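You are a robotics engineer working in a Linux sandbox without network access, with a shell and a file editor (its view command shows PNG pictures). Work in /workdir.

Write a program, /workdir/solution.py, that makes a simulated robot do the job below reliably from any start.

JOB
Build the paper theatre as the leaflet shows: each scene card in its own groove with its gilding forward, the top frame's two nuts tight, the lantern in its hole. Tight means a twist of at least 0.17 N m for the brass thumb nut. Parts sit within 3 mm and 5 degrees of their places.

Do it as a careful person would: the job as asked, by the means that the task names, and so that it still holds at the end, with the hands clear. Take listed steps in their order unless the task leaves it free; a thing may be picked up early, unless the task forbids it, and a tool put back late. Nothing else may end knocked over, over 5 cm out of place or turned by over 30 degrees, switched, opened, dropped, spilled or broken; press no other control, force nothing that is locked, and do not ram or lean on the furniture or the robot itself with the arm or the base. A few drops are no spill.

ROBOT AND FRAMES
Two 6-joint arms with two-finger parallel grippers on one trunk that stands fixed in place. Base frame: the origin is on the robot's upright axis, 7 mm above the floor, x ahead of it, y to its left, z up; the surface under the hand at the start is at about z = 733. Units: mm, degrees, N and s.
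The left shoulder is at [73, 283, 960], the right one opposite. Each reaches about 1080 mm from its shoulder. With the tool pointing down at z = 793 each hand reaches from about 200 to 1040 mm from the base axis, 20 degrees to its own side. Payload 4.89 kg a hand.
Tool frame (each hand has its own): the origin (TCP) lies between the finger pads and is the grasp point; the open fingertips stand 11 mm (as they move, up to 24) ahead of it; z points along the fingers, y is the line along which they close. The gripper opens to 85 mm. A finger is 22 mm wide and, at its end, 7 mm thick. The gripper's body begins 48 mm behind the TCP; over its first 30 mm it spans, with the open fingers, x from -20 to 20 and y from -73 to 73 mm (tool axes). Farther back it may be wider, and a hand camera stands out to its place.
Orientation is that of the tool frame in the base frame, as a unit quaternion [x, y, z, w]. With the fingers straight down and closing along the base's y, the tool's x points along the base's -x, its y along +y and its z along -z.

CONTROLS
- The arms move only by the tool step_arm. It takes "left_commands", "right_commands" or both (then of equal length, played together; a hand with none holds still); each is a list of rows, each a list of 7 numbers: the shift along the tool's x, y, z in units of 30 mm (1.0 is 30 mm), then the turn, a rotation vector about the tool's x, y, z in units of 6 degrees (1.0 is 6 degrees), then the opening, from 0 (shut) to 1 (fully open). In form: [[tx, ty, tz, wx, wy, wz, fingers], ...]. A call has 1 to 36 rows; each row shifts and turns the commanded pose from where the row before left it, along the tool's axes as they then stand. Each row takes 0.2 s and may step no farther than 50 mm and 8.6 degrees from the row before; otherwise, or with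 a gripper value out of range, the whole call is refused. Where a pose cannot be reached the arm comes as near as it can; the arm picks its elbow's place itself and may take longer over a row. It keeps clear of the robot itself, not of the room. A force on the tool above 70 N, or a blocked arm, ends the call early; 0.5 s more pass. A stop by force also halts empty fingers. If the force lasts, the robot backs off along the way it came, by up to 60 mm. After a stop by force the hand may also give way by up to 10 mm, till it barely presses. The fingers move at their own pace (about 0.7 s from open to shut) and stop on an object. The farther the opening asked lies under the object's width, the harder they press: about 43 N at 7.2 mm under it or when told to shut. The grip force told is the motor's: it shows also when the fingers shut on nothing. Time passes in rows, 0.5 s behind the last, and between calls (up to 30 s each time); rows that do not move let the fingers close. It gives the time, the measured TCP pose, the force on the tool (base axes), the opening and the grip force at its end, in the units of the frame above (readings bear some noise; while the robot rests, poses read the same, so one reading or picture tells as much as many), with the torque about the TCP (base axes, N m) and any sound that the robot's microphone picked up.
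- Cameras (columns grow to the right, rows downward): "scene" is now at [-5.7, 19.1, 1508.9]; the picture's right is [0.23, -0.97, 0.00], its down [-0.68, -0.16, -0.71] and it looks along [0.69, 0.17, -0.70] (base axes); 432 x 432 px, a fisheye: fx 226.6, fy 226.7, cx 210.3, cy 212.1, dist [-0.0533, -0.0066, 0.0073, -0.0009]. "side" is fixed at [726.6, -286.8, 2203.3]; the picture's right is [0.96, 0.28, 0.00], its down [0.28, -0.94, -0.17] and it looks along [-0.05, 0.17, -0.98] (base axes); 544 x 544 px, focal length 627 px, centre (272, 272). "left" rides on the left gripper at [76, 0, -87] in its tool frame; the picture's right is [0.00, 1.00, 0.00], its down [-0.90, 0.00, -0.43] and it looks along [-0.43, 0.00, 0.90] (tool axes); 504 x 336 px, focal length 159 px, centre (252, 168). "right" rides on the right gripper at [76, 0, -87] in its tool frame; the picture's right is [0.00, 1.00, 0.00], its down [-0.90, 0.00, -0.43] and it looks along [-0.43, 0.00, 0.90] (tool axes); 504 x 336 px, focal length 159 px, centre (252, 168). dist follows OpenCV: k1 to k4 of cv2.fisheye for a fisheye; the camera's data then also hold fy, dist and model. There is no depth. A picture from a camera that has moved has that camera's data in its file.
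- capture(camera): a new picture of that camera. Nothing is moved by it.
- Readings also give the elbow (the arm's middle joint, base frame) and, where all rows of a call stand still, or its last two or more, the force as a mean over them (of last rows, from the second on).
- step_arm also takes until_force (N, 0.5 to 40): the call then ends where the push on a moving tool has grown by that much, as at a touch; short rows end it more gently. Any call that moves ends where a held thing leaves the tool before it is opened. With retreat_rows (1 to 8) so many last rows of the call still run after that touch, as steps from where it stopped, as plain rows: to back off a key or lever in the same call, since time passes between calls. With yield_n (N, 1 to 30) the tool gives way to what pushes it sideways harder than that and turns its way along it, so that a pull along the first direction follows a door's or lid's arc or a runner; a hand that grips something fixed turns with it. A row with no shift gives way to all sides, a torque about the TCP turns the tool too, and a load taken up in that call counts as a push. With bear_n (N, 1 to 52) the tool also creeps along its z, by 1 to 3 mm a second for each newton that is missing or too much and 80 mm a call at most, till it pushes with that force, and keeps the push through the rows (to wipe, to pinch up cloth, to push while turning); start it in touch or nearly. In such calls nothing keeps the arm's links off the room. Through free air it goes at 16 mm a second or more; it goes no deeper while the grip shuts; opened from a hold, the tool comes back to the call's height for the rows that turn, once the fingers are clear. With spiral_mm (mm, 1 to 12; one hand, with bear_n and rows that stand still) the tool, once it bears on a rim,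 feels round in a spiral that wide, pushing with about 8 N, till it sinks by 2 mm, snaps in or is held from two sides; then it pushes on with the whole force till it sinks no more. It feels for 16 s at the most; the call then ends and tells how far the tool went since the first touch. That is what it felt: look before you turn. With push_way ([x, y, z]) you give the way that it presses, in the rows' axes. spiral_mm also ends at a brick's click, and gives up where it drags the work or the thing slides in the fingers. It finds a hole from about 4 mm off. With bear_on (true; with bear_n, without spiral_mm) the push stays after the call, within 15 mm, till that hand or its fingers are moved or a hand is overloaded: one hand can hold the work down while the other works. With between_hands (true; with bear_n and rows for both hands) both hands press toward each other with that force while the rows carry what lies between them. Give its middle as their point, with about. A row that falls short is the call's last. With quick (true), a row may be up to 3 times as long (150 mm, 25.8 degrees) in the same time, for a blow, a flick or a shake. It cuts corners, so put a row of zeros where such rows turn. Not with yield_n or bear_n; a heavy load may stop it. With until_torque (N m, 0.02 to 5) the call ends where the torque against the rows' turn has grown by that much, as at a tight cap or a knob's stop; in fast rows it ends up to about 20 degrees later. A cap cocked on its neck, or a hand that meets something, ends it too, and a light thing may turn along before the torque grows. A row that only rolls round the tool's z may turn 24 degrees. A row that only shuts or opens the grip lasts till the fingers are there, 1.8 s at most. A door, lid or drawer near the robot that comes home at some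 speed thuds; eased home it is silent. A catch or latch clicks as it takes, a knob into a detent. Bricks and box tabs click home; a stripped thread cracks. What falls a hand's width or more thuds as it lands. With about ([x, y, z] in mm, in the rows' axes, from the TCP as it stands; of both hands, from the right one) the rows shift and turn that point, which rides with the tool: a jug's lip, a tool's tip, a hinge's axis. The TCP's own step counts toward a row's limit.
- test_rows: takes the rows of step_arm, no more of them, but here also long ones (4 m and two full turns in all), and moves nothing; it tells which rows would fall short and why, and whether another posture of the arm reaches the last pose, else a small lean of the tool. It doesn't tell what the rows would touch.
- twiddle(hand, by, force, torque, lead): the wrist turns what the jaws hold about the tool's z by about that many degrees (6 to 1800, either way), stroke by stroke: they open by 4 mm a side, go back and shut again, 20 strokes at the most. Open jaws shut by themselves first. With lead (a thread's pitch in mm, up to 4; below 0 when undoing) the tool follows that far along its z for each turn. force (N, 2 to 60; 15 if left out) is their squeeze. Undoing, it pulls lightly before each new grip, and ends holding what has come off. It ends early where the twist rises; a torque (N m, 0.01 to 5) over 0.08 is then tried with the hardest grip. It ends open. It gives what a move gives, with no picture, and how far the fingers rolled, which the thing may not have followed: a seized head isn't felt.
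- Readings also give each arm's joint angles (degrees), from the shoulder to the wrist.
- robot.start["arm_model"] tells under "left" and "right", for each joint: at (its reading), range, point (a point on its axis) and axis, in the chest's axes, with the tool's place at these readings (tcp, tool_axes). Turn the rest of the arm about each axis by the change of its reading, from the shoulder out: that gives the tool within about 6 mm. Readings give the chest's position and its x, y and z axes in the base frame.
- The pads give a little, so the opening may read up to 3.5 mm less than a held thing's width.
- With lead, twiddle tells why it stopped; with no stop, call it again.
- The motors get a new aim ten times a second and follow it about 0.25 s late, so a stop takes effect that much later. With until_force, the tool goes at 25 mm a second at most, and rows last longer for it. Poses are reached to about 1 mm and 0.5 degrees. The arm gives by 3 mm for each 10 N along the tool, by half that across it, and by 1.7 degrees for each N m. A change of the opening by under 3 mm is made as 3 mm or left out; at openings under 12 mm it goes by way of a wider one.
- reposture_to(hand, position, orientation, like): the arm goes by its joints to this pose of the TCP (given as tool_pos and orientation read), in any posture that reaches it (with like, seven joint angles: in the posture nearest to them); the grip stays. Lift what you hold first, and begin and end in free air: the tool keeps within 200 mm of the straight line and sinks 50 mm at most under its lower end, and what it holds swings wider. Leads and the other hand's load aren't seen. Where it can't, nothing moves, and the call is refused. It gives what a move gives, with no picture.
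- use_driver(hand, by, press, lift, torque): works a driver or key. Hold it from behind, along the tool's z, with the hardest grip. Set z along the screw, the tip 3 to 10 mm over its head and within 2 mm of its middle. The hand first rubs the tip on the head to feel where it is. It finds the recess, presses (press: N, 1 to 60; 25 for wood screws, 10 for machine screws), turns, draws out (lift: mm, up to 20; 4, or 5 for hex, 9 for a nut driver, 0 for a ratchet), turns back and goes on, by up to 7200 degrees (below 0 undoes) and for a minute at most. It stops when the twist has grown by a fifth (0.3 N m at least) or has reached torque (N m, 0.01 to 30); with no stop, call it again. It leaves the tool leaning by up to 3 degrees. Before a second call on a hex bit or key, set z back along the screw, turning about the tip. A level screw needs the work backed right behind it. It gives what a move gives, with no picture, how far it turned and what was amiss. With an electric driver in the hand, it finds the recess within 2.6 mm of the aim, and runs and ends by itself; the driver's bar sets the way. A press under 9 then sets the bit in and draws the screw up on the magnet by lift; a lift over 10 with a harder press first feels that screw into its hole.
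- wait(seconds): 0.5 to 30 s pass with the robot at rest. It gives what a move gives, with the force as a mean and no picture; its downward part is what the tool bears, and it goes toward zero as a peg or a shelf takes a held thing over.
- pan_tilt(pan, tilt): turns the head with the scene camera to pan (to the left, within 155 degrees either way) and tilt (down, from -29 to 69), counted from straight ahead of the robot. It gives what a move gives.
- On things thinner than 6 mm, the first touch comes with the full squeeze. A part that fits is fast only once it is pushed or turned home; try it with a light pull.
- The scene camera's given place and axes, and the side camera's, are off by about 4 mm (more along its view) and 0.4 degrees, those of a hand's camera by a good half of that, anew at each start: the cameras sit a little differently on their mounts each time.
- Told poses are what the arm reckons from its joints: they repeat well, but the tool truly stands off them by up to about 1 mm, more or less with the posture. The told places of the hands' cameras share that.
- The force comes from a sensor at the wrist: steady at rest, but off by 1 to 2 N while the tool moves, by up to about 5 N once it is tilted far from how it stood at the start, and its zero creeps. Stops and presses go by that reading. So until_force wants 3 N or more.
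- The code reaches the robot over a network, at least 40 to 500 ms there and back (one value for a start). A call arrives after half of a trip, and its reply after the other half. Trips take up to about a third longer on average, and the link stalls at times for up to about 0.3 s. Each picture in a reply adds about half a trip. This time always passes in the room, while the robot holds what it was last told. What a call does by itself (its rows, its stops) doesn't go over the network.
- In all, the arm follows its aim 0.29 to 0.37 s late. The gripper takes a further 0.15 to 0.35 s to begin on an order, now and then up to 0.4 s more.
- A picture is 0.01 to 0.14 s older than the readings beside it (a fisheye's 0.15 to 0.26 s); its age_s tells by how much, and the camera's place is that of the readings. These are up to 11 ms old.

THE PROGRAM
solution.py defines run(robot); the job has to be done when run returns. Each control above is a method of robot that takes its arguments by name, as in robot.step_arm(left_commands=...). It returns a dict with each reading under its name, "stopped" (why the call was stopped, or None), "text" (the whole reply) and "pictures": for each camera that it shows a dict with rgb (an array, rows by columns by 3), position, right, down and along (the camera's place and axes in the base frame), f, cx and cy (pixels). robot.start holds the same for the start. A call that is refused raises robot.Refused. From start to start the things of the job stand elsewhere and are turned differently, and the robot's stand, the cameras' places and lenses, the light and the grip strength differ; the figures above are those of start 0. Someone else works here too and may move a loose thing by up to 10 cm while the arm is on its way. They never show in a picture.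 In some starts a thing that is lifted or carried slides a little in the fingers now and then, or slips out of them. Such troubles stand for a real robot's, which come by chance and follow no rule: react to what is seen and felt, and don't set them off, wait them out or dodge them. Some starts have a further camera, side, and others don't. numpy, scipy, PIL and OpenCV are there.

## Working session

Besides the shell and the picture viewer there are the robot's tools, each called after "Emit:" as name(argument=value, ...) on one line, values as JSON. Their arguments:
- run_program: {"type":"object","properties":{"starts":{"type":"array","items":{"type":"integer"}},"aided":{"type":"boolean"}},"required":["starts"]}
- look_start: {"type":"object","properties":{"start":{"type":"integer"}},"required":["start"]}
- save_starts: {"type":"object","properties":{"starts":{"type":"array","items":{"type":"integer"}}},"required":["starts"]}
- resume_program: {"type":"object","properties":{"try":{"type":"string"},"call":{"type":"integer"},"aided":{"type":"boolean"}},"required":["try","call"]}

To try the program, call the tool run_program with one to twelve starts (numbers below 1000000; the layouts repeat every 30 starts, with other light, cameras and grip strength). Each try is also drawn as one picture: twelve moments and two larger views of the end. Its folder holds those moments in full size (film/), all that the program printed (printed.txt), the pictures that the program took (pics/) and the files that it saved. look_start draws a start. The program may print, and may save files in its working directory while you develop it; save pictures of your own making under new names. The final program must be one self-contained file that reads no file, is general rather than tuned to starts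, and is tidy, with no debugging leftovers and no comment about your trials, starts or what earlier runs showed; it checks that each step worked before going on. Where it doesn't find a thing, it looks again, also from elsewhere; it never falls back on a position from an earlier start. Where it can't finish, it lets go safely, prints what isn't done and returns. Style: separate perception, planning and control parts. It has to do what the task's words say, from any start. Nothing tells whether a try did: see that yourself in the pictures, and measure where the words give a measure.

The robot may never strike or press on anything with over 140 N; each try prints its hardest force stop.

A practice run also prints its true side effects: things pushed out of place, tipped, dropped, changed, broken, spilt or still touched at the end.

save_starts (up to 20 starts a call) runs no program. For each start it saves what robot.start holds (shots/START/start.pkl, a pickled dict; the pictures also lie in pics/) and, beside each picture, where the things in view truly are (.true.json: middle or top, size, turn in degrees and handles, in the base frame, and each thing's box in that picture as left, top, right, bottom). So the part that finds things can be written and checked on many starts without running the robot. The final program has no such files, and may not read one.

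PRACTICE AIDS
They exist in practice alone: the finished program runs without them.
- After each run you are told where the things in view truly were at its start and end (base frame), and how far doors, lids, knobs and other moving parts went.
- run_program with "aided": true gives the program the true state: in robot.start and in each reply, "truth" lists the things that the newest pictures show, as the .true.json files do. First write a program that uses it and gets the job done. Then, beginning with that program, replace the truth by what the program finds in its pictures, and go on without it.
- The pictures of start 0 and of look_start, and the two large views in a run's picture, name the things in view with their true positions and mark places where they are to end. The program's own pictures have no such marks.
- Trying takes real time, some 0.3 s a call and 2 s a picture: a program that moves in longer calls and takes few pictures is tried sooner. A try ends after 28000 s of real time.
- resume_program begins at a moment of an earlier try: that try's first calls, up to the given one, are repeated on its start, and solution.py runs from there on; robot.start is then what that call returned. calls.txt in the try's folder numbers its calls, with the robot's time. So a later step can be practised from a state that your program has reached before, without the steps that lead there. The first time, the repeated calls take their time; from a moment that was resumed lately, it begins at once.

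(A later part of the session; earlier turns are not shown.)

```bash
cd /workdir && cat dev.py build.sh exp/dl.py mkres.py lg.sh; ls; ls runs 2>/dev/null | tail -5
```

```text
# ---------------- development hooks (not part of the final program) ----------------
import pickle, time
np.set_printoptions(precision=2, suppress=True, linewidth=200)
_LOG = []; _REC = []; _N = [0]
def log(*a):
    _LOG.append(' '.join(str(np.round(x, 2)) if isinstance(x, (float, np.floating)) else str(x) for x in a))
_look = Arm.look
def _look2(self):
    v = _look(self); v.n = _N[0]
    _REC.append(dict(n=v.n, side=self.side, image=v.image.astype('u1'), focal=v.focal, centre=v.centre, tool=v.tool, mount=v.mount, opening=v.opening, grey=v.grey, truth=self.readings.get('truth')))
    return v
Arm.look = _look2
_call = Arm.call
def _call2(self, control, **k):
    r = _call(self, control, **k); _N[0] += 1
    if control != 'capture':
        o = {a: b for a, b in k.items() if 'commands' not in a and a not in ('push_way', 'hand')}
        n = len(k.get(self.side + '_commands', []))
        log(f'#{_N[0]} t={r.get("time_s")} {self.side} {control} n={n} {o or ""} p={self.pose[:3,3]} w={self.opening} F={np.array(self.readings[self.side+"_wrist_force"])} M={np.array(self.readings[self.side+"_moment"])} G={self.readings[self.side+"_gripper_force"]}', str(r.get('stopped') or '').replace('the force on the tool changed by as much as was asked','TOUCH').split('; the commanded')[0][:200],
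            ' | '.join(l for l in r['text'].split('\n') if not l.startswith(('time_s', 'left_', 'right_', 'chest', 'head pan', 'left joints', 'right joints', 'stopped'))))
    return r
Arm.call = _call2
_fit = fit_edges
_OV = {}; _Q = [0]
_spot = spot
def spot(views, pat, *a, **k):
    shape = pat.shape
    _Q[0] = 1
    try: F = _spot(views, pat, *a, **k)
    finally: _Q[0] = 0
    log('   spot', shape.__name__, [v.n for v in views], *[f'{f.pose[:2,3]} {f.merit:.0f};' for f in F]); return F
_spf = spot_fallen
def spot_fallen(views, pat, *a, **k):
    _Q[0] = 1
    try: F = _spf(views, pat, *a, **k)
    finally: _Q[0] = 0
    log('   fallen', pat.shape.__name__, [v.n for v in views], *[f'{apply(f.pose,(0,0,pat.shape.boxes[0].pose[2,3]))} tilt {tilt_of(f.pose):.0f} {f.merit:.0f};' for f in F[:3]]); return F
def fit_edges(views, shape, place, sigma, reaches, blockers=(), start=None):
    f = _fit(views, shape, place, sigma, reaches, blockers, start)
    name = getattr(shape, '__name__', type(shape).__name__)
    if not _Q[0]: log(f'   fit {name} views={[getattr(v,"n",0) for v in views]} x={f.values} sd={f.spread} sup={f.support:.2f} n={f.count}')
    for v in ([] if _Q[0] else views):
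        pose = place(f.values, v)
        pts, nn, found, _ = match_edges(v, shape, pose, 1.5, blockers)
        px = v.pixels(apply(inv(v.camera) @ pose, pts))
        _OV.setdefault(getattr(v, 'n', 0), {})[name + str(np.round(pose[:2, 3] / 12))] = (px, (px * nn).sum(1) - found)
    return f
_STATES = {}
def true(word):
    T = _REC[-1]['truth']; T = T['things'] if isinstance(T, dict) else T
    return [(t['centre'], t['yaw'], t['tilt']) for t in T if word in t['name']]
def snapshot(job, tag):
    _STATES[_N[0]] = pickle.dumps((tag, job.scene.plinth, [a.grey for a in job.arms], [(t.kind, t.pose, t.merit, t.colour) for t in job.scene.loose], [(t.kind, t.pose) for t in job.scene.built],
        [(t.kind, t.pose) for t in job.scene.slots], [(a.mount, a.roll, a.asked_opening) for a in job.arms], {k: job.arms[0].robot.start.get(k) for k in ('arm_model', 'chest axes', 'chest position')}))
    log('STATE', _N[0], tag)
def restore(robot, blob, n):
    tag, plinth, grey, loose, built, racks, arms, start = pickle.loads(blob)
    robot.start.update(start); job = Job(robot); _N[0] = n
    job.scene = Scene(plinth, [Thing(*t) for t in loose], [Thing(*t) for t in built], [Thing(*t) for t in racks] if isinstance(racks, list) else [])
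    if not isinstance(racks, list): job.scene.note_slots()
    for t in job.scene.loose:
        if t.colour is None and t.kind in CARDS: t.colour = np.array(CARDS[t.kind])
    for k, a in enumerate(job.arms): a.grey = grey[k] if isinstance(grey, list) else grey
    for a, (m, r, o) in zip(job.arms, arms): a.mount, a.roll, a.asked_opening = m, r, o
    return job
def _wrap(name):
    f = getattr(Job, name)
    def g(self, *a, **k):
        snapshot(self, (name, *a)); return f(self, *a, **k)
    setattr(Job, name, g)
for _n in ('fit_wall', 'fit_card', 'fit_frame', 'fit_nut', 'tighten_nuts', 'fit_lantern'): _wrap(_n)
_plan = plan_transfer
def plan_transfer(arms, scene, thing, *a, **k):
    p = _plan(arms, scene, thing, *a, **k)
    log('PLAN', thing.kind + '-FALLEN' * bool(thing.fallen), six_of(inv(scene.plinth) @ thing.pose), *((p.arm.side, 'grasp', six_of(p.grasp)[:3], 'pick', heading(thing.pose @ p.grasp), 'put', heading(p.seat @ p.grasp), 'lean', tilt_of(p.grasp), p.merit) if p else ('NONE',)))
    return p
_insp = Scene.inspect
def _insp2(self, view, kind, seat, *a, **k):
    p = _insp(self, view, kind, seat, *a, **k); log('SEATED', kind, None if p is None else six_of(inv(seat) @ p)); return p
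Scene.inspect = _insp2
_mih = measure_in_hand
def measure_in_hand(view, shape, held, *a, **k):
    p = _mih(view, shape, held, *a, **k); true = ''
    T = _REC[-1]['truth']; T = T['things'] if isinstance(T, dict) else T
    if T:
        mid = shape.boxes[0].pose[2, 3]; c = apply(view.tool @ held, (0, 0, mid)); t = min(T, key=lambda t: norm(t['centre'] - c))
        true = f"TRUE {t['name'].split()[-1]} off {(t['centre'] - c) @ view.tool[:3, :3]} tilt {t.get('tilt')} est {'' if p is None else apply(p, (0, 0, mid)) - apply(held, (0, 0, mid))}"
    log('INHAND', shape.__name__, view.n, None if p is None else six_of(p @ inv(held))[3:], true); return p
_conf = Scene.confirm
def _conf2(self, view, thing):
    r = _conf(self, view, thing)
    if not r: log('GONE', thing.kind, view.n)
    return r
Scene.confirm = _conf2
_ft = Job.feel_top
def _ft2(self, arm, seat):
    r = _ft(self, arm, seat); log('FELT', r); return r
Job.feel_top = _ft2
def _tinit(self, *a):
    import traceback; Exception.__init__(self, *a); log('TROUBLE' if type(self) is Trouble else 'SLIPPED', a, [f'{f.name}:{f.lineno}' for f in traceback.extract_stack()[-5:-1]])
Trouble.__init__ = _tinit
_sd = Job.set_down
def _sd2(self, *a):
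    log('SETDOWN'); return _sd(self, *a)
Job.set_down = _sd2
_tk = Job.take
def _tk2(*a):
    log('TAKE'); return _tk(*a)
Job.take = _tk2
_lu = Job.line_up
def _lu2(self, *a):
    g = _lu(self, *a); log('LINEUP', g[:3, 3]); return g
Job.line_up = _lu2
_DROP = {}
_play = Arm.play
def _play2(self, rows, **o):
    k = self.hold and self.hold.thing.kind
    if k in _DROP and not o and any(any(r[:6]) for r in rows):
        if _DROP[k] < len(rows):
            n = _DROP.pop(k); rows = [list(r) for r in rows[:n + 3]]
            rows += [[0] * 7 for _ in range(n + 3 - len(rows))]
            for r in rows[n:]: r[6] = (self.hold.grip.width + 4) / 85
            h, self.hold = self.hold, None
            _play(self, rows); self.hold = h; log('INJECTED', k, n)
            raise Slipped('injected')
        _DROP[k] -= len(rows)
    return _play(self, rows, **o)
Arm.play = _play2
_co = Job.close_on
def _co2(thing, plan, goal):
    T = _REC[-1]['truth']; T = T['things'] if isinstance(T, dict) else T
    if T:
        c = apply(thing.pose, (0, 0, thing.shape.boxes[0].pose[2, 3])); t = min(T, key=lambda t: norm(t['centre'] - c))
        log('AIM', thing.kind, 'fallen' * bool(thing.fallen), c - t['centre'], round(np.degrees(np.arccos(min(1, thing.pose[2, 2])))), t['tilt'], t['name'])
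    r = _co(thing, plan, goal)
    if not r: log('MISSED', thing.kind)
    return r
Job.close_on = staticmethod(_co2)
_run = run
def run(robot):
    t0 = time.process_time()
    try:
        _run(robot)
    except Exception as e:
        import traceback; log('TROUBLE', repr(e), [f'{f.name}:{f.lineno}' for f in traceback.extract_tb(e.__traceback__)]); print('FAILED', repr(e))
    finally:
        log('cpu', time.process_time() - t0)
        open('log.txt', 'w').write('\n'.join(_LOG) + '\n')
        for r in _REC: r['jpg'] = cv2.imencode('.png', r.pop('image'))[1]
        pickle.dump((_REC, _OV), open('views.pkl', 'wb')); pickle.dump(_STATES, open('states.pkl', 'wb'))
#!/bin/bash
# build.sh [final | extra files...]
cd /workdir
if [ "$1" = final ]; then cat src/*.py > solution.py; else cat src/*.py "$@" dev.py > solution.py; fi
python3 -c "import ast;ast.parse(open('solution.py').read())"
def unbuild(job, home):
    scene = job.scene; part = scene.built.pop(); thing = Thing(part.kind, scene.plinth @ part.pose, 500, CARDS.get(part.kind)); scene.loose.append(thing)
    seat = inv(scene.plinth) @ home
    plan = plan_transfer(job.arms, scene, thing, [GRIPS[thing.shape]], facing_robot([seat]) if thing.shape in (Nut, Lantern) else lambda g: [seat])
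    assert job.pick(thing, plan); job.set_down(plan.arm, scene.plinth @ plan.seat); thing.merit = 500; scene.loose.append(thing)
def resumed(job):
    home = job.scene.known('lantern')[0].pose.copy()
    for n in ROWS:
        _DROP['lantern'] = n; job.fit_lantern(); print(n, _N[0], true('lantern'))
        unbuild(job, home)
ROWS = (7, 12, 15, 18, 21, 24, 28)
# mkres.py RUN CALL body.py : builds solution.py that resumes with `job` restored and runs body (a def resumed(job))
import sys,pickle,glob,base64,subprocess
d=sorted(glob.glob(f'/workdir/runs/{sys.argv[1]}*'))[0]; n=int(sys.argv[2])
blob=pickle.load(open(d+'/states.pkl','rb'))[n]
open('/workdir/tmp/res.py','w').write(f"\n\nimport base64\n_BLOB=base64.b64decode({base64.b64encode(blob)!r})\n"+open(sys.argv[3]).read()+f"\ndef run(robot):\n    resumed(restore(robot,_BLOB,{n}))\n")
subprocess.run(['./build.sh','tmp/res.py'],check=True); print(d,pickle.loads(blob)[0])
#!/bin/bash
# key lines of a run's log
grep -E "^(STATE|INJECTED|AIM|MISSED|GONE|PLAN|SETDOWN|TROUBLE|SLIPPED|SEATED|INHAND|FELT)|   fallen|   spot|thud" /workdir/runs/$1*/log.txt | grep -vE "injected|${2:-zzzz}" | sed -E 's/ +/ /g; s/(\.[0-9])[0-9]/\1/g; s/step_arm.*G=//' | cut -c1-170
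ba1.py
ba2.py
build.sh
dev.py
dump.py
exp
kin0.py
leafrect.py
lg.sh
lib0.py
meas.py
mkres.py
off.py
pics
py
reach.py
runs
sheet.py
shots
sm.py
solution.py
src
start0
sub.py
t1.py
t2.py
t3.py
t4.py
t5.py
t6.py
t7.py
t8.py
tmp
tr.py
up.py
vis0.py
028_start32
029_start32
030_start32
031_start22
032_start22
```

```bash
cd /workdir && ./build.sh && cat sm.py && nproc
```

```text
# sm.py RUNGLOB : one-line-per-part summary
import sys,glob,re
for d in sorted(glob.glob(f'/workdir/runs/{sys.argv[1]}*')):
    L=open(d+'/log.txt').read().split('\n'); out=[]; cur=None
    for l in L:
        if l.startswith('STATE'): cur=dict(tag=re.sub(r"[(),']|fit_|card ",'',l.split(' ',2)[2])+'@'+l.split()[1],plans=0,inh=0,odd=[]); out.append(cur)
        elif cur is None: continue
        elif l.startswith('PLAN'):
            cur['plans']+=1
            if 'NONE' in l: cur['odd'].append('noplan')
        elif l.startswith('LINEUP'): cur['inh']+=1
        elif l.startswith('TAKE'): cur['takes']=cur.get('takes',0)+1; cur['odd']+=['retake']*(cur['takes']>cur['plans'])
        elif l.startswith('SETDOWN'): cur['odd'].append('SETDOWN')
        elif l.startswith('INHAND'):
            if ' None' in l.split('TRUE')[0]: cur['odd'].append('inhand?'+l.split()[2])
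        elif l.startswith('GONE'): cur['odd'].append('gone'+l.split()[2])
        elif l.startswith('SEATED') and 'None' in l: cur['odd'].append('unseated')
        elif l.startswith('#') and re.search('thud|sound|left the tool|leaves|slip|crack|blocked',l): cur['odd'].append('EVENT'+l.split()[0])
    print(d.split('/')[-1],' '.join(f"[{c['tag']} p{c['plans']} h{c['inh']} {' '.join(c['odd'])}]" for c in out if c['plans']>1 or c['odd'] or c['inh']>1),'|',out[-1]['tag'] if out else '',[l for l in L if re.match('TROUBLE',l)], L[-2])
2
```

Emit:
run_program(starts=[33,34,35,36,37,38,39,40,41,42,43,44], aided=true)

```text
start 33: the program ran to its end; ended at 1059 s after 485 calls; force stops 0; side effects: none; picture: runs/033_start33/film.png
truly, at the start (base frame, mm): grooved wall middle [701.0, 197.0, 786.0], turned 179.0 degrees; grooved wall middle [650.0, -272.0, 786.0], turned 179.0 degrees; sky scene card middle [600.0, -271.0, 781.0], turned -91.0 degrees; hill scene card middle [613.0, 199.0, 781.0], turned -91.0 degrees; town scene card middle [533.0, 201.0, 781.0], turned -91.0 degrees; forest scene card middle [562.0, -270.0, 781.0], turned -91.0 degrees; fence scene card middle [652.0, 198.0, 781.0], turned -91.0 degrees; curtain scene card middle [523.0, -269.0, 781.0], turned -91.0 degrees; arch scene card middle [572.0, 200.0, 781.0], turned -91.0 degrees; top frame middle [751.0, -280.0, 737.0], turned -85.0 degrees; toy street lantern middle [589.0, -391.0, 771.0], turned -91.0 degrees; brass thumb nut middle [655.0, 314.0, 740.0], turned -162.0 degrees; brass thumb nut middle [529.0, 346.0, 740.0], turned -61.0 degrees; theatre plinth middle [657.0, -37.0, 797.0], turned -91.0 degrees
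truly, at the end (base frame, mm): grooved wall middle [676.0, 32.0, 791.0], turned -91.0 degrees; grooved wall middle [673.0, -106.0, 791.0], turned 89.0 degrees; sky scene card middle [722.0, -39.0, 794.0], turned -91.0 degrees; hill scene card middle [706.0, -38.0, 794.0], turned -91.0 degrees; town scene card middle [690.0, -38.0, 794.0], turned -91.0 degrees; forest scene card middle [674.0, -37.0, 794.0], turned -91.0 degrees; fence scene card middle [658.0, -37.0, 794.0], turned -91.0 degrees; curtain scene card middle [642.0, -36.0, 794.0], turned -91.0 degrees; arch scene card middle [626.0, -35.0, 794.0], turned -91.0 degrees; top frame middle [748.0, -280.0, 737.0], turned -85.0 degrees; toy street lantern middle [589.0, -391.0, 771.0], turned -91.0 degrees; brass thumb nut middle [655.0, 314.0, 740.0], turned -162.0 degrees; brass thumb nut middle [529.0, 346.0, 740.0], turned -61.0 degrees
Stopped at the top frame: the part does not sit in its place.
Not done: the top frame, the right nut, the left nut, tightening the nuts, the lantern.

start 34: the program ran to its end; ended at 1494 s after 498 calls; force stops 0; side effects: none; picture: runs/033_start34/film.png
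truly, at the start (base frame, mm): grooved wall middle [662.0, 205.0, 795.0], turned -175.0 degrees; grooved wall middle [663.0, -267.0, 795.0], turned -175.0 degrees; sky scene card middle [614.0, -271.0, 790.0], turned -85.0 degrees; hill scene card middle [574.0, 197.0, 790.0], turned -85.0 degrees; town scene card middle [495.0, 190.0, 790.0], turned -85.0 degrees; forest scene card middle [575.0, -275.0, 790.0], turned -85.0 degrees; fence scene card middle [613.0, 200.0, 790.0], turned -85.0 degrees; curtain scene card middle [536.0, -278.0, 790.0], turned -85.0 degrees; arch scene card middle [533.0, 194.0, 790.0], turned -85.0 degrees; top frame middle [760.0, -252.0, 746.0], turned -91.0 degrees; toy street lantern middle [615.0, -392.0, 780.0], turned -85.0 degrees; brass thumb nut middle [606.0, 462.0, 749.0], turned -169.0 degrees; brass thumb nut middle [784.0, 69.0, 749.0], turned 166.0 degrees; theatre plinth middle [644.0, -33.0, 806.0], turned -85.0 degrees
truly, at the end (base frame, mm): grooved wall middle [655.0, 37.0, 800.0], turned -85.0 degrees; grooved wall middle [666.0, -101.0, 800.0], turned 95.0 degrees; sky scene card middle [708.0, -27.0, 803.0], turned -85.0 degrees; hill scene card middle [692.0, -30.0, 803.0], turned -85.0 degrees; town scene card middle [676.0, -32.0, 803.0], turned -85.0 degrees; forest scene card middle [660.0, -31.0, 803.0], turned -85.0 degrees; fence scene card middle [645.0, -32.0, 803.0], turned -85.0 degrees; curtain scene card middle [629.0, -34.0, 803.0], turned -85.0 degrees; arch scene card middle [613.0, -36.0, 803.0], turned -85.0 degrees; top frame middle [660.0, -33.0, 852.0], turned -86.0 degrees; toy street lantern middle [570.0, 3.0, 786.0], turned -85.0 degrees; brass thumb nut middle [653.0, 56.0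, 864.0], turned 153.0 degrees; brass thumb nut middle [667.0, -120.0, 864.0], turned -124.0 degrees
The theatre is built.

start 35: the program ran to its end; ended at 1402 s after 493 calls; force stops 0; side effects: none; picture: runs/033_start35/film.png
truly, at the start (base frame, mm): grooved wall middle [754.0, 261.0, 799.0], turned 178.0 degrees; grooved wall middle [700.0, -208.0, 799.0], turned 178.0 degrees; sky scene card middle [651.0, -206.0, 794.0], turned -92.0 degrees; hill scene card middle [666.0, 263.0, 794.0], turned -92.0 degrees; town scene card middle [586.0, 266.0, 794.0], turned -92.0 degrees; forest scene card middle [612.0, -205.0, 794.0], turned -92.0 degrees; fence scene card middle [705.0, 262.0, 794.0], turned -92.0 degrees; curtain scene card middle [573.0, -204.0, 794.0], turned -92.0 degrees; arch scene card middle [625.0, 265.0, 794.0], turned -92.0 degrees; top frame middle [863.0, -287.0, 750.0], turned -177.0 degrees; toy street lantern middle [638.0, -326.0, 784.0], turned -92.0 degrees; brass thumb nut middle [841.0, 194.0, 753.0], turned -136.0 degrees; brass thumb nut middle [690.0, 384.0, 753.0], turned 143.0 degrees; theatre plinth middle [709.0, 27.0, 810.0], turned -92.0 degrees
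truly, at the end (base frame, mm): grooved wall middle [728.0, 95.0, 804.0], turned -92.0 degrees; grooved wall middle [723.0, -43.0, 804.0], turned 88.0 degrees; sky scene card middle [773.0, 24.0, 807.0], turned -92.0 degrees; hill scene card middle [757.0, 25.0, 807.0], turned -92.0 degrees; town scene card middle [741.0, 25.0, 807.0], turned -92.0 degrees; forest scene card middle [725.0, 27.0, 807.0], turned -92.0 degrees; fence scene card middle [710.0, 26.0, 807.0], turned -92.0 degrees; curtain scene card middle [694.0, 26.0, 807.0], turned -92.0 degrees; arch scene card middle [678.0, 27.0, 807.0], turned -92.0 degrees; top frame middle [725.0, 27.0, 856.0], turned -92.0 degrees; toy street lantern middle [639.0, 71.0, 790.0], turned -91.0 degrees; brass thumb nut middle [723.0, -62.0, 867.0], turned 177.0 degrees; brass thumb nut middle [728.0, 114.0, 868.0], turned -101.0 degrees
The theatre is built.

start 36: the program ran to its end; ended at 1294 s after 446 calls; force stops 0; side effects: none; picture: runs/033_start36/film.png
truly, at the start (base frame, mm): grooved wall middle [607.0, 175.0, 801.0], turned -175.0 degrees; grooved wall middle [608.0, -297.0, 801.0], turned -175.0 degrees; sky scene card middle [559.0, -301.0, 796.0], turned -85.0 degrees; hill scene card middle [519.0, 167.0, 796.0], turned -85.0 degrees; town scene card middle [440.0, 160.0, 796.0], turned -85.0 degrees; forest scene card middle [520.0, -305.0, 796.0], turned -85.0 degrees; fence scene card middle [558.0, 170.0, 796.0], turned -85.0 degrees; curtain scene card middle [482.0, -308.0, 796.0], turned -85.0 degrees; arch scene card middle [478.0, 163.0, 796.0], turned -85.0 degrees; top frame middle [722.0, -293.0, 752.0], turned -76.0 degrees; toy street lantern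 middle [561.0, -422.0, 787.0], turned -85.0 degrees; brass thumb nut middle [625.0, 350.0, 755.0], turned -24.0 degrees; brass thumb nut middle [756.0, -9.0, 755.0], turned -42.0 degrees; theatre plinth middle [590.0, -63.0, 812.0], turned -85.0 degrees; leaflet middle [923.0, -11.0, 881.0], turned -78.0 degrees; fibre paste jar lid middle [953.0, 491.0, 810.0], turned -81.0 degrees
truly, at the end (base frame, mm): grooved wall middle [600.0, 8.0, 806.0], turned -85.0 degrees; grooved wall middle [611.0, -131.0, 806.0], turned 95.0 degrees; sky scene card middle [653.0, -59.0, 809.0], turned -86.0 degrees; hill scene card middle [637.0, -59.0, 809.0], turned -86.0 degrees; town scene card middle [621.0, -60.0, 809.0], turned -86.0 degrees; forest scene card middle [606.0, -62.0, 809.0], turned -86.0 degrees; fence scene card middle [590.0, -63.0, 809.0], turned -85.0 degrees; curtain scene card middle [573.0, -64.0, 809.0], turned -85.0 degrees; arch scene card middle [558.0, -66.0, 809.0], turned -86.0 degrees; top frame middle [606.0, -63.0, 858.0], turned 94.0 degrees; toy street lantern middle [516.0, -27.0, 792.0], turned 35.0 degrees; brass thumb nut middle [598.0, 26.0, 870.0], turned -32.0 degrees; brass thumb nut middle [612.0, -149.0, 870.0], turned 10.0 degrees
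The theatre is built.

start 37: the program ran to its end; ended at 1412 s after 463 calls; force stops 0; side effects: none; picture: runs/033_start37/film.png
truly, at the start (base frame, mm): grooved wall middle [647.0, 45.0, 802.0], turned 175.0 degrees; grooved wall middle [567.0, -420.0, 802.0], turned 175.0 degrees; sky scene card middle [518.0, -416.0, 797.0], turned -95.0 degrees; hill scene card middle [559.0, 52.0, 797.0], turned -95.0 degrees; town scene card middle [480.0, 59.0, 797.0], turned -95.0 degrees; forest scene card middle [479.0, -412.0, 797.0], turned -95.0 degrees; fence scene card middle [598.0, 49.0, 797.0], turned -95.0 degrees; curtain scene card middle [440.0, -409.0, 797.0], turned -95.0 degrees; arch scene card middle [518.0, 56.0, 797.0], turned -95.0 degrees; top frame middle [718.0, -534.0, 753.0], turned 6.0 degrees; toy street lantern middle [499.0, -534.0, 787.0], turned -95.0 degrees; brass thumb nut middle [700.0, 185.0, 756.0], turned -77.0 degrees; brass thumb nut middle [457.0, -148.0, 756.0], turned 158.0 degrees; theatre plinth middle [589.0, -186.0, 813.0], turned -95.0 degrees; leaflet middle [859.0, -179.0, 882.0], turned -75.0 degrees
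truly, at the end (base frame, mm): grooved wall middle [611.0, -118.0, 807.0], turned -95.0 degrees; grooved wall middle [599.0, -255.0, 807.0], turned 85.0 degrees; sky scene card middle [653.0, -191.0, 810.0], turned -95.0 degrees; hill scene card middle [636.0, -190.0, 810.0], turned -95.0 degrees; town scene card middle [621.0, -189.0, 810.0], turned -95.0 degrees; forest scene card middle [605.0, -186.0, 810.0], turned -95.0 degrees; fence scene card middle [589.0, -185.0, 810.0], turned -95.0 degrees; curtain scene card middle [573.0, -184.0, 810.0], turned -95.0 degrees; arch scene card middle [557.0, -183.0, 810.0], turned -95.0 degrees; top frame middle [605.0, -187.0, 859.0], turned 85.0 degrees; toy street lantern middle [522.0, -138.0, 793.0], turned 176.0 degrees; brass thumb nut middle [612.0, -99.0, 871.0], turned -116.0 degrees; brass thumb nut middle [598.0, -274.0, 871.0], turned 118.0 degrees
The theatre is built.

start 38: the program ran to its end; ended at 1406 s after 501 calls; force stops 0; side effects: none; picture: runs/033_start38/film.png
truly, at the start (base frame, mm): grooved wall middle [687.0, 118.0, 788.0], turned -179.0 degrees; grooved wall middle [655.0, -352.0, 788.0], turned -179.0 degrees; sky scene card middle [606.0, -353.0, 783.0], turned -89.0 degrees; hill scene card middle [599.0, 117.0, 783.0], turned -89.0 degrees; town scene card middle [519.0, 115.0, 783.0], turned -89.0 degrees; forest scene card middle [567.0, -354.0, 783.0], turned -89.0 degrees; fence scene card middle [638.0, 117.0, 783.0], turned -89.0 degrees; curtain scene card middle [528.0, -355.0, 783.0], turned -89.0 degrees; arch scene card middle [558.0, 116.0, 783.0], turned -89.0 degrees; top frame middle [754.0, -424.0, 740.0], turned -87.0 degrees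; toy street lantern middle [599.0, -473.0, 774.0], turned -89.0 degrees; brass thumb nut middle [468.0, 171.0, 742.0], turned 84.0 degrees; brass thumb nut middle [547.0, 233.0, 742.0], turned 7.0 degrees; theatre plinth middle [653.0, -117.0, 799.0], turned -89.0 degrees; leaflet middle [926.0, -11.0, 868.0], turned -72.0 degrees
truly, at the end (base frame, mm): grooved wall middle [670.0, -186.0, 793.0], turned 91.0 degrees; grooved wall middle [668.0, -48.0, 793.0], turned -89.0 degrees; sky scene card middle [716.0, -116.0, 796.0], turned -89.0 degrees; hill scene card middle [701.0, -115.0, 796.0], turned -89.0 degrees; town scene card middle [685.0, -116.0, 796.0], turned -89.0 degrees; forest scene card middle [669.0, -116.0, 796.0], turned -89.0 degrees; fence scene card middle [653.0, -117.0, 796.0], turned -89.0 degrees; curtain scene card middle [637.0, -117.0, 796.0], turned -89.0 degrees; arch scene card middle [621.0, -117.0, 796.0], turned -89.0 degrees; top frame middle [668.0, -116.0, 846.0], turned -90.0 degrees; toy street lantern middle [581.0, -76.0, 780.0], turned -90.0 degrees; brass thumb nut middle [670.0, -205.0, 857.0], turned -23.0 degrees; brass thumb nut middle [667.0, -29.0, 857.0], turned -31.0 degrees
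The theatre is built.

start 39: the program ran to its end; ended at 1549 s after 524 calls; force stops 0; side effects: none; picture: runs/033_start39/film.png
truly, at the start (base frame, mm): grooved wall middle [679.0, 25.0, 801.0], turned 174.0 degrees; grooved wall middle [588.0, -438.0, 801.0], turned 174.0 degrees; sky scene card middle [539.0, -432.0, 796.0], turned -96.0 degrees; hill scene card middle [592.0, 35.0, 796.0], turned -96.0 degrees; town scene card middle [512.0, 43.0, 796.0], turned -96.0 degrees; forest scene card middle [500.0, -428.0, 796.0], turned -96.0 degrees; fence scene card middle [630.0, 30.0, 796.0], turned -96.0 degrees; curtain scene card middle [461.0, -424.0, 796.0], turned -96.0 degrees; arch scene card middle [551.0, 39.0, 796.0], turned -96.0 degrees; top frame middle [726.0, -499.0, 753.0], turned -80.0 degrees; toy street lantern middle [517.0, -551.0, 787.0], turned -96.0 degrees; brass thumb nut middle [726.0, 33.0, 755.0], turned 93.0 degrees; brass thumb nut middle [475.0, -94.0, 755.0], turned -32.0 degrees; theatre plinth middle [615.0, -204.0, 812.0], turned -96.0 degrees
truly, at the end (base frame, mm): grooved wall middle [640.0, -139.0, 806.0], turned -97.0 degrees; grooved wall middle [623.0, -276.0, 806.0], turned 83.0 degrees; sky scene card middle [679.0, -213.0, 809.0], turned -97.0 degrees; hill scene card middle [663.0, -211.0, 809.0], turned -97.0 degrees; town scene card middle [647.0, -209.0, 809.0], turned -97.0 degrees; forest scene card middle [631.0, -208.0, 809.0], turned -97.0 degrees; fence scene card middle [615.0, -206.0, 809.0], turned -97.0 degrees; curtain scene card middle [600.0, -204.0, 809.0], turned -97.0 degrees; arch scene card middle [584.0, -201.0, 809.0], turned -97.0 degrees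; top frame middle [631.0, -207.0, 858.0], turned 83.0 degrees; toy street lantern middle [549.0, -155.0, 793.0], turned 174.0 degrees; brass thumb nut middle [641.0, -119.0, 870.0], turned 58.0 degrees; brass thumb nut middle [621.0, -294.0, 870.0], turned -69.0 degrees
The theatre is built.

start 40: the program ran to its end; ended at 1409 s after 463 calls; force stops 0; side effects: none; picture: runs/033_start40/film.png
truly, at the start (base frame, mm): grooved wall middle [730.0, 274.0, 783.0], turned -179.0 degrees; grooved wall middle [698.0, -197.0, 783.0], turned -179.0 degrees; sky scene card middle [649.0, -197.0, 778.0], turned -89.0 degrees; hill scene card middle [642.0, 273.0, 778.0], turned -89.0 degrees; town scene card middle [562.0, 271.0, 778.0], turned -89.0 degrees; forest scene card middle [610.0, -198.0, 778.0], turned -89.0 degrees; fence scene card middle [681.0, 273.0, 778.0], turned -89.0 degrees; curtain scene card middle [571.0, -199.0, 778.0], turned -89.0 degrees; arch scene card middle [601.0, 272.0, 778.0], turned -89.0 degrees; top frame middle [839.0, -238.0, 735.0], turned -98.0 degrees; toy street lantern middle [642.0, -318.0, 769.0], turned -89.0 degrees; brass thumb nut middle [679.0, 490.0, 737.0], turned -120.0 degrees; brass thumb nut middle [823.0, 287.0, 737.0], turned 25.0 degrees; theatre plinth middle [696.0, 38.0, 794.0], turned -89.0 degrees
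truly, at the end (base frame, mm): grooved wall middle [712.0, 108.0, 788.0], turned -89.0 degrees; grooved wall middle [714.0, -30.0, 788.0], turned 91.0 degrees; sky scene card middle [760.0, 39.0, 791.0], turned -89.0 degrees; hill scene card middle [744.0, 40.0, 791.0], turned -89.0 degrees; town scene card middle [728.0, 40.0, 791.0], turned -89.0 degrees; forest scene card middle [712.0, 40.0, 791.0], turned -89.0 degrees; fence scene card middle [696.0, 39.0, 791.0], turned -89.0 degrees; curtain scene card middle [680.0, 39.0, 791.0], turned -89.0 degrees; arch scene card middle [665.0, 39.0, 791.0], turned -89.0 degrees; top frame middle [712.0, 39.0, 841.0], turned -90.0 degrees; toy street lantern middle [625.0, 80.0, 775.0], turned -89.0 degrees; brass thumb nut middle [711.0, 127.0, 852.0], turned 35.0 degrees; brass thumb nut middle [713.0, -49.0, 852.0], turned 0.0 degrees
The theatre is built.

start 41: the program ran to its end; ended at 739 s after 354 calls; force stops 0; side effects: none; picture: runs/033_start41/film.png
truly, at the start (base frame, mm): grooved wall middle [811.0, 52.0, 803.0], turned 174.0 degrees; grooved wall middle [721.0, -411.0, 803.0], turned 174.0 degrees; sky scene card middle [672.0, -406.0, 798.0], turned -96.0 degrees; hill scene card middle [724.0, 61.0, 798.0], turned -96.0 degrees; town scene card middle [644.0, 70.0, 798.0], turned -96.0 degrees; forest scene card middle [634.0, -402.0, 798.0], turned -96.0 degrees; fence scene card middle [762.0, 57.0, 798.0], turned -96.0 degrees; curtain scene card middle [595.0, -398.0, 798.0], turned -96.0 degrees; arch scene card middle [683.0, 65.0, 798.0], turned -96.0 degrees; top frame middle [810.0, -453.0, 754.0], turned -97.0 degrees; toy street lantern middle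 [651.0, -525.0, 788.0], turned -96.0 degrees; brass thumb nut middle [817.0, 225.0, 757.0], turned 171.0 degrees; brass thumb nut middle [947.0, 105.0, 757.0], turned -84.0 degrees; theatre plinth middle [748.0, -178.0, 814.0], turned -96.0 degrees; leaflet middle [1059.0, -257.0, 882.0], turned -91.0 degrees
truly, at the end (base frame, mm): grooved wall middle [772.0, -111.0, 808.0], turned -96.0 degrees; grooved wall middle [757.0, -249.0, 808.0], turned 84.0 degrees; sky scene card middle [812.0, -185.0, 811.0], turned -96.0 degrees; hill scene card middle [796.0, -184.0, 811.0], turned -96.0 degrees; town scene card middle [780.0, -181.0, 811.0], turned -96.0 degrees; forest scene card middle [764.0, -181.0, 811.0], turned -96.0 degrees; fence scene card middle [749.0, -179.0, 811.0], turned -96.0 degrees; curtain scene card middle [733.0, -177.0, 811.0], turned -96.0 degrees; arch scene card middle [717.0, -176.0, 811.0], turned -96.0 degrees; top frame middle [763.0, -180.0, 864.0], turned -96.0 degrees; toy street lantern middle [651.0, -525.0, 788.0], turned -96.0 degrees; brass thumb nut middle [817.0, 225.0, 757.0], turned 171.0 degrees; brass thumb nut middle [947.0, 106.0, 757.0], turned -85.0 degrees
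Stopped at the right nut: the theatre is not where it stood.
Not done: the right nut, the left nut, tightening the nuts, the lantern.

start 42: the program ran to its end; ended at 145 s after 62 calls; force stops 0; side effects: pt wall1 is still touched; picture: runs/033_start42/film.png
truly, at the start (base frame, mm): grooved wall middle [700.0, 55.0, 798.0], turned 174.0 degrees; grooved wall middle [610.0, -408.0, 798.0], turned 174.0 degrees; sky scene card middle [561.0, -403.0, 793.0], turned -96.0 degrees; hill scene card middle [613.0, 64.0, 793.0], turned -96.0 degrees; town scene card middle [533.0, 73.0, 793.0], turned -96.0 degrees; forest scene card middle [522.0, -399.0, 793.0], turned -96.0 degrees; fence scene card middle [651.0, 60.0, 793.0], turned -96.0 degrees; curtain scene card middle [483.0, -394.0, 793.0], turned -96.0 degrees; arch scene card middle [572.0, 69.0, 793.0], turned -96.0 degrees; top frame middle [707.0, -467.0, 750.0], turned -95.0 degrees; toy street lantern middle [539.0, -521.0, 784.0], turned -96.0 degrees; brass thumb nut middle [528.0, 200.0, 752.0], turned -101.0 degrees; brass thumb nut middle [627.0, 269.0, 752.0], turned -103.0 degrees; theatre plinth middle [637.0, -175.0, 809.0], turned -96.0 degrees; leaflet middle [962.0, -261.0, 878.0], turned -88.0 degrees
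truly, at the end (base frame, mm): grooved wall middle [660.0, -108.0, 803.0], turned -96.0 degrees; grooved wall middle [605.0, -417.0, 821.0], turned 174.0 degrees; sky scene card middle [561.0, -403.0, 793.0], turned -96.0 degrees; hill scene card middle [613.0, 64.0, 793.0], turned -96.0 degrees; town scene card middle [533.0, 73.0, 793.0], turned -96.0 degrees; forest scene card middle [522.0, -399.0, 793.0], turned -96.0 degrees; fence scene card middle [651.0, 60.0, 793.0], turned -96.0 degrees; curtain scene card middle [483.0, -394.0, 793.0], turned -96.0 degrees; arch scene card middle [572.0, 69.0, 793.0], turned -96.0 degrees; top frame middle [707.0, -467.0, 750.0], turned -95.0 degrees; toy street lantern middle [539.0, -521.0, 784.0], turned -96.0 degrees; brass thumb nut middle [528.0, 200.0, 752.0], turned -101.0 degrees; brass thumb nut middle [627.0, 269.0, 752.0], turned -103.0 degrees; theatre plinth middle [637.0, -175.0, 809.0], turned -96.0 degrees; leaflet middle [962.0, -261.0, 878.0], turned -88.0 degrees
Stopped at the right wall: the right hand did not get where it should: out of reach.
Not done: the right wall, the sky card, the hill card, the town card, the forest card, the fence card, the curtain card, the arch card, the top frame, the right nut, the left nut, tightening the nuts, the lantern.
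The hands could not be cleared: the right hand did not get where it should: out of reach.

start 43: the program ran to its end; ended at 480 s after 221 calls; force stops 0; side effects: none; picture: runs/033_start43/film.png
truly, at the start (base frame, mm): grooved wall middle [640.0, 177.0, 799.0], turned 179.0 degrees; grooved wall middle [595.0, -292.0, 799.0], turned 179.0 degrees; sky scene card middle [546.0, -292.0, 794.0], turned -91.0 degrees; hill scene card middle [552.0, 178.0, 794.0], turned -91.0 degrees; town scene card middle [472.0, 179.0, 794.0], turned -91.0 degrees; forest scene card middle [507.0, -291.0, 794.0], turned -91.0 degrees; fence scene card middle [591.0, 178.0, 794.0], turned -91.0 degrees; curtain scene card middle [468.0, -291.0, 794.0], turned -91.0 degrees; arch scene card middle [511.0, 179.0, 794.0], turned -91.0 degrees; top frame middle [775.0, -304.0, 750.0], turned -82.0 degrees; toy street lantern middle [536.0, -412.0, 784.0], turned -91.0 degrees; brass thumb nut middle [701.0, 413.0, 753.0], turned 76.0 degrees; brass thumb nut middle [468.0, -2.0, 753.0], turned 171.0 degrees; theatre plinth middle [600.0, -57.0, 810.0], turned -91.0 degrees; leaflet middle [880.0, 54.0, 878.0], turned -98.0 degrees; fibre paste jar lid middle [1015.0, 458.0, 808.0], turned -87.0 degrees
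truly, at the end (base frame, mm): grooved wall middle [616.0, 12.0, 804.0], turned -91.0 degrees; grooved wall middle [573.0, -290.0, 803.0], turned 179.0 degrees; sky scene card middle [545.0, -292.0, 794.0], turned -91.0 degrees; hill scene card middle [552.0, 178.0, 794.0], turned -91.0 degrees; town scene card middle [472.0, 179.0, 794.0], turned -91.0 degrees; forest scene card middle [507.0, -291.0, 794.0], turned -91.0 degrees; fence scene card middle [591.0, 178.0, 794.0], turned -91.0 degrees; curtain scene card middle [468.0, -291.0, 794.0], turned -91.0 degrees; arch scene card middle [511.0, 179.0, 794.0], turned -91.0 degrees; top frame middle [775.0, -304.0, 750.0], turned -82.0 degrees; toy street lantern middle [536.0, -412.0, 784.0], turned -91.0 degrees; brass thumb nut middle [701.0, 413.0, 753.0], turned 76.0 degrees; brass thumb nut middle [468.0, -2.0, 753.0], turned 171.0 degrees
Stopped at the right wall: the part was not found.
Not done: the right wall, the sky card, the hill card, the town card, the forest card, the fence card, the curtain card, the arch card, the top frame, the right nut, the left nut, tightening the nuts, the lantern.

start 44: the program ran to its end; ended at 1302 s after 462 calls; force stops 0; side effects: none; picture: runs/033_start44/film.png
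truly, at the start (base frame, mm): grooved wall middle [797.0, 3.0, 787.0], turned 174.0 degrees; grooved wall middle [707.0, -460.0, 787.0], turned 174.0 degrees; sky scene card middle [658.0, -455.0, 782.0], turned -96.0 degrees; hill scene card middle [709.0, 12.0, 782.0], turned -96.0 degrees; town scene card middle [630.0, 21.0, 782.0], turned -96.0 degrees; forest scene card middle [620.0, -451.0, 782.0], turned -96.0 degrees; fence scene card middle [748.0, 8.0, 782.0], turned -96.0 degrees; curtain scene card middle [581.0, -447.0, 782.0], turned -96.0 degrees; arch scene card middle [668.0, 17.0, 782.0], turned -96.0 degrees; top frame middle [917.0, -533.0, 738.0], turned -105.0 degrees; toy street lantern middle [637.0, -573.0, 772.0], turned -96.0 degrees; brass thumb nut middle [891.0, 58.0, 741.0], turned 117.0 degrees; brass thumb nut middle [580.0, -197.0, 741.0], turned 99.0 degrees; theatre plinth middle [734.0, -227.0, 798.0], turned -96.0 degrees
truly, at the end (base frame, mm): grooved wall middle [758.0, -160.0, 792.0], turned -97.0 degrees; grooved wall middle [742.0, -298.0, 792.0], turned 84.0 degrees; sky scene card middle [798.0, -233.0, 795.0], turned -97.0 degrees; hill scene card middle [782.0, -233.0, 795.0], turned -97.0 degrees; town scene card middle [766.0, -231.0, 795.0], turned -97.0 degrees; forest scene card middle [750.0, -229.0, 795.0], turned -97.0 degrees; fence scene card middle [734.0, -228.0, 795.0], turned -97.0 degrees; curtain scene card middle [719.0, -226.0, 795.0], turned -97.0 degrees; arch scene card middle [703.0, -222.0, 795.0], turned -97.0 degrees; top frame middle [750.0, -229.0, 844.0], turned -96.0 degrees; toy street lantern middle [668.0, -177.0, 778.0], turned -96.0 degrees; brass thumb nut middle [760.0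, -142.0, 856.0], turned 75.0 degrees; brass thumb nut middle [740.0, -316.0, 856.0], turned 62.0 degrees
The theatre is built.
```

```bash
cd /workdir; python3 sm.py 033
```

```text
033_start33 [frame@265 p1 h6 retake retake inhand?364 inhand?366 retake retake SETDOWN] | frame@265 ["TROUBLE ('the part does not sit in its place',) ['g:1867', 'fit_frame:1724', 'fit:1700', 'put_in:1690']"] cpu 26.65
033_start34 [frame@271 p1 h2 retake] [nut -1@333 p1 h2 ] | lantern@473 [] cpu 30.62
033_start35 [wall 1@23 p1 h2 ] [frame@289 p1 h2 ] [nut 1@357 p2 h1 EVENT#366] | lantern@468 [] cpu 32.0
033_start36  | lantern@421 [] cpu 28.35
033_start37 [frame@272 p2 h1 ] | lantern@438 [] cpu 42.09
033_start38  | lantern@470 [] cpu 59.04
033_start39 [wall 1@24 p3 h1 EVENT#32 EVENT#48] [wall -1@82 p1 h2 ] [card sky@121 p2 h1 EVENT#128] | lantern@499 [] cpu 51.79
033_start40 [wall 1@23 p1 h2 ] | lantern@438 [] cpu 29.58
033_start41 [card fence@192 p1 h1 gone195] [nut -1@299 p4 h0 gone303 gone313 gone323 SETDOWN] | nut -1@299 ["TROUBLE ('the theatre is not where it stood',) ['insert:1627', '_lu2:1910', 'line_up:1614', 'update_plinth:946']"] cpu 76.11
033_start42 [wall -1@47 p1 h1 inhand?58 SETDOWN] | wall -1@47 ["TROUBLE ('the right hand did not get where it should: out of reach',) ['put_in:1677', 'insert:1631', 'settle:1325', 'move:1316']", "TROUBLE ('the right hand did not get where it should: out of reach',) ['_sd2:1902', 'set_down:1558', 'travel:1401', 'move:1316']"] cpu 19.84
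033_start43 [wall -1@47 p6 h0 EVENT#56 gone108] | wall -1@47 ["TROUBLE ('the part was not found',) ['g:1867', 'fit_wall:1712', 'fit:1697', 'locate:1488']"] cpu 67.57
033_start44 [wall 1@23 p1 h2 ] [frame@270 p2 h1 ] | lantern@434 [] cpu 44.35
```

```bash
cd /workdir && awk '/^STATE.*fit_wall., -1/{f=1} f' runs/033_start42/log.txt | cut -c1-330
```

```text
STATE 47 ('fit_wall', -1)
PLAN wall [  -1.38 -236.08   83.73   -0.01   -0.45    0.01] right grasp [ -0.   -28.     4.63] pick 83.82 put -0.0 lean 0.0 3.25
#48 t=107.4 right step_arm n=5  p=[ 429.9 -519.7 1062.3] w=33.6 F=[ 0.3 -0.3  0.5] M=[0.04 0.07 0.  ] G=0.1  
#49 t=112.2 left step_arm n=20  p=[ 431.8  519.7 1063.1] w=24.4 F=[ 0.2 -0.1  0. ] M=[ 0.01 -0.02  0.  ] G=0.0  
#50 t=116.3 right step_arm n=16  p=[ 607.1 -436.1  895.9] w=33.6 F=[-0.2  0.2  1.2] M=[-0.03 -0.04  0.03] G=0.1  
   fit Wall views=[51] x=[-0.25  0.36 -0.38  0.01  0.07 -0.27] sd=[0.13 0.35 0.51 0.27 0.32 0.2 ] sup=0.95 n=113
TAKE
AIM wall  [ 0.3  -0.52 -0.41] 0 0 grooved wall
#52 t=117.9 right step_arm n=2  p=[ 606.6 -436.2  878.7] w=33.6 F=[-0.4 -0.2  0.4] M=[ 0.03 -0.05  0.05] G=0.0  
#53 t=119.6 right step_arm n=4  p=[ 606.8 -435.8  878.1] w=33.6 F=[0.1 0.3 0.6] M=[-0.05  0.04  0.04] G=0.1  
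#54 t=122.8 right step_arm n=12 {'until_force': 5} p=[ 607.1 -436.5  850.7] w=33.6 F=[-0.1 -0.4  0.8] M=[ 0.06 -0.02  0.04] G=0.1  
#55 t=125.3 right step_arm n=5  p=[ 607.1 -436.5  850.7] w=13.9 F=[-0.1 -0.1  0.3] M=[ 0.01 -0.05  0.03] G=21.7  
#56 t=129.3 right step_arm n=16  p=[ 607.  -436.4  940.7] w=13.9 F=[-0.3 -0.1 -1.6] M=[ 0.   -0.04  0.  ] G=22.2  
#57 t=133.8 right step_arm n=17  p=[ 619.2 -216.7 1002.1] w=13.9 F=[ 0.5 -0.6 -0.5] M=[0.1  0.07 0.05] G=21.6  
   fit Wall views=[58] x=[ 0.18  0.    0.07 -0.    6.39  0.  ] sd=[0.64 0.   0.95 0.   0.54 0.  ] sup=0.50 n=33
   fit Wall views=[58] x=[ 0.15 -0.08 -0.08 -0.1   6.55 -0.02] sd=[0.46 0.18 0.68 0.22 0.33 0.26] sup=0.50 n=33
   fit Wall views=[58] x=[ 0.19  0.    0.09 -0.    6.38  0.  ] sd=[0.65 0.   0.95 0.   0.54 0.  ] sup=0.50 n=33
   fit Wall views=[58] x=[ 0.12 -0.01 -0.06 -0.06  6.56  0.02] sd=[0.46 0.17 0.68 0.21 0.33 0.26] sup=0.50 n=33
INHAND Wall 58 None TRUE wall off [ 7.18  0.84 15.94] tilt 1 est 
   fit Group views=[58] x=[ 0.7  -0.92  0.31 -0.    0.01 -0.02] sd=[0.16 0.14 0.35 0.05 0.05 0.1 ] sup=0.93 n=405
#59 t=137.7 right step_arm n=13  p=[ 619.4 -242.7  878.7] w=13.9 F=[ 0.8 -0.1  4.7] M=[0.02 0.06 0.02] G=21.7  
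   fit Group views=[60] x=[ 0.1   0.08  0.03 -0.   -0.01 -0.03] sd=[0.14 0.15 0.15 0.05 0.05 0.09] sup=0.91 n=284
LINEUP [ 618.1  -242.7   855.69]
#61 t=139.7 right step_arm n=4  p=[ 621.2 -242.8  877. ] w=13.9 F=[ 6.3 -0.5 15.9] M=[ 0.05 -0.2   0.02] G=21.9  
TROUBLE ('the right hand did not get where it should: out of reach',) ['put_in:1677', 'insert:1631', 'settle:1325', 'move:1316']
SETDOWN
#62 t=145.2 right step_arm n=23  p=[ 603.8 -436.8  889.5] w=13.9 F=[ 0.1  0.2 -0.7] M=[-0.05  0.02  0.04] G=21.8  
TROUBLE ('the right hand did not get where it should: out of reach',) ['_sd2:1902', 'set_down:1558', 'travel:1401', 'move:1316']
cpu 19.84
```

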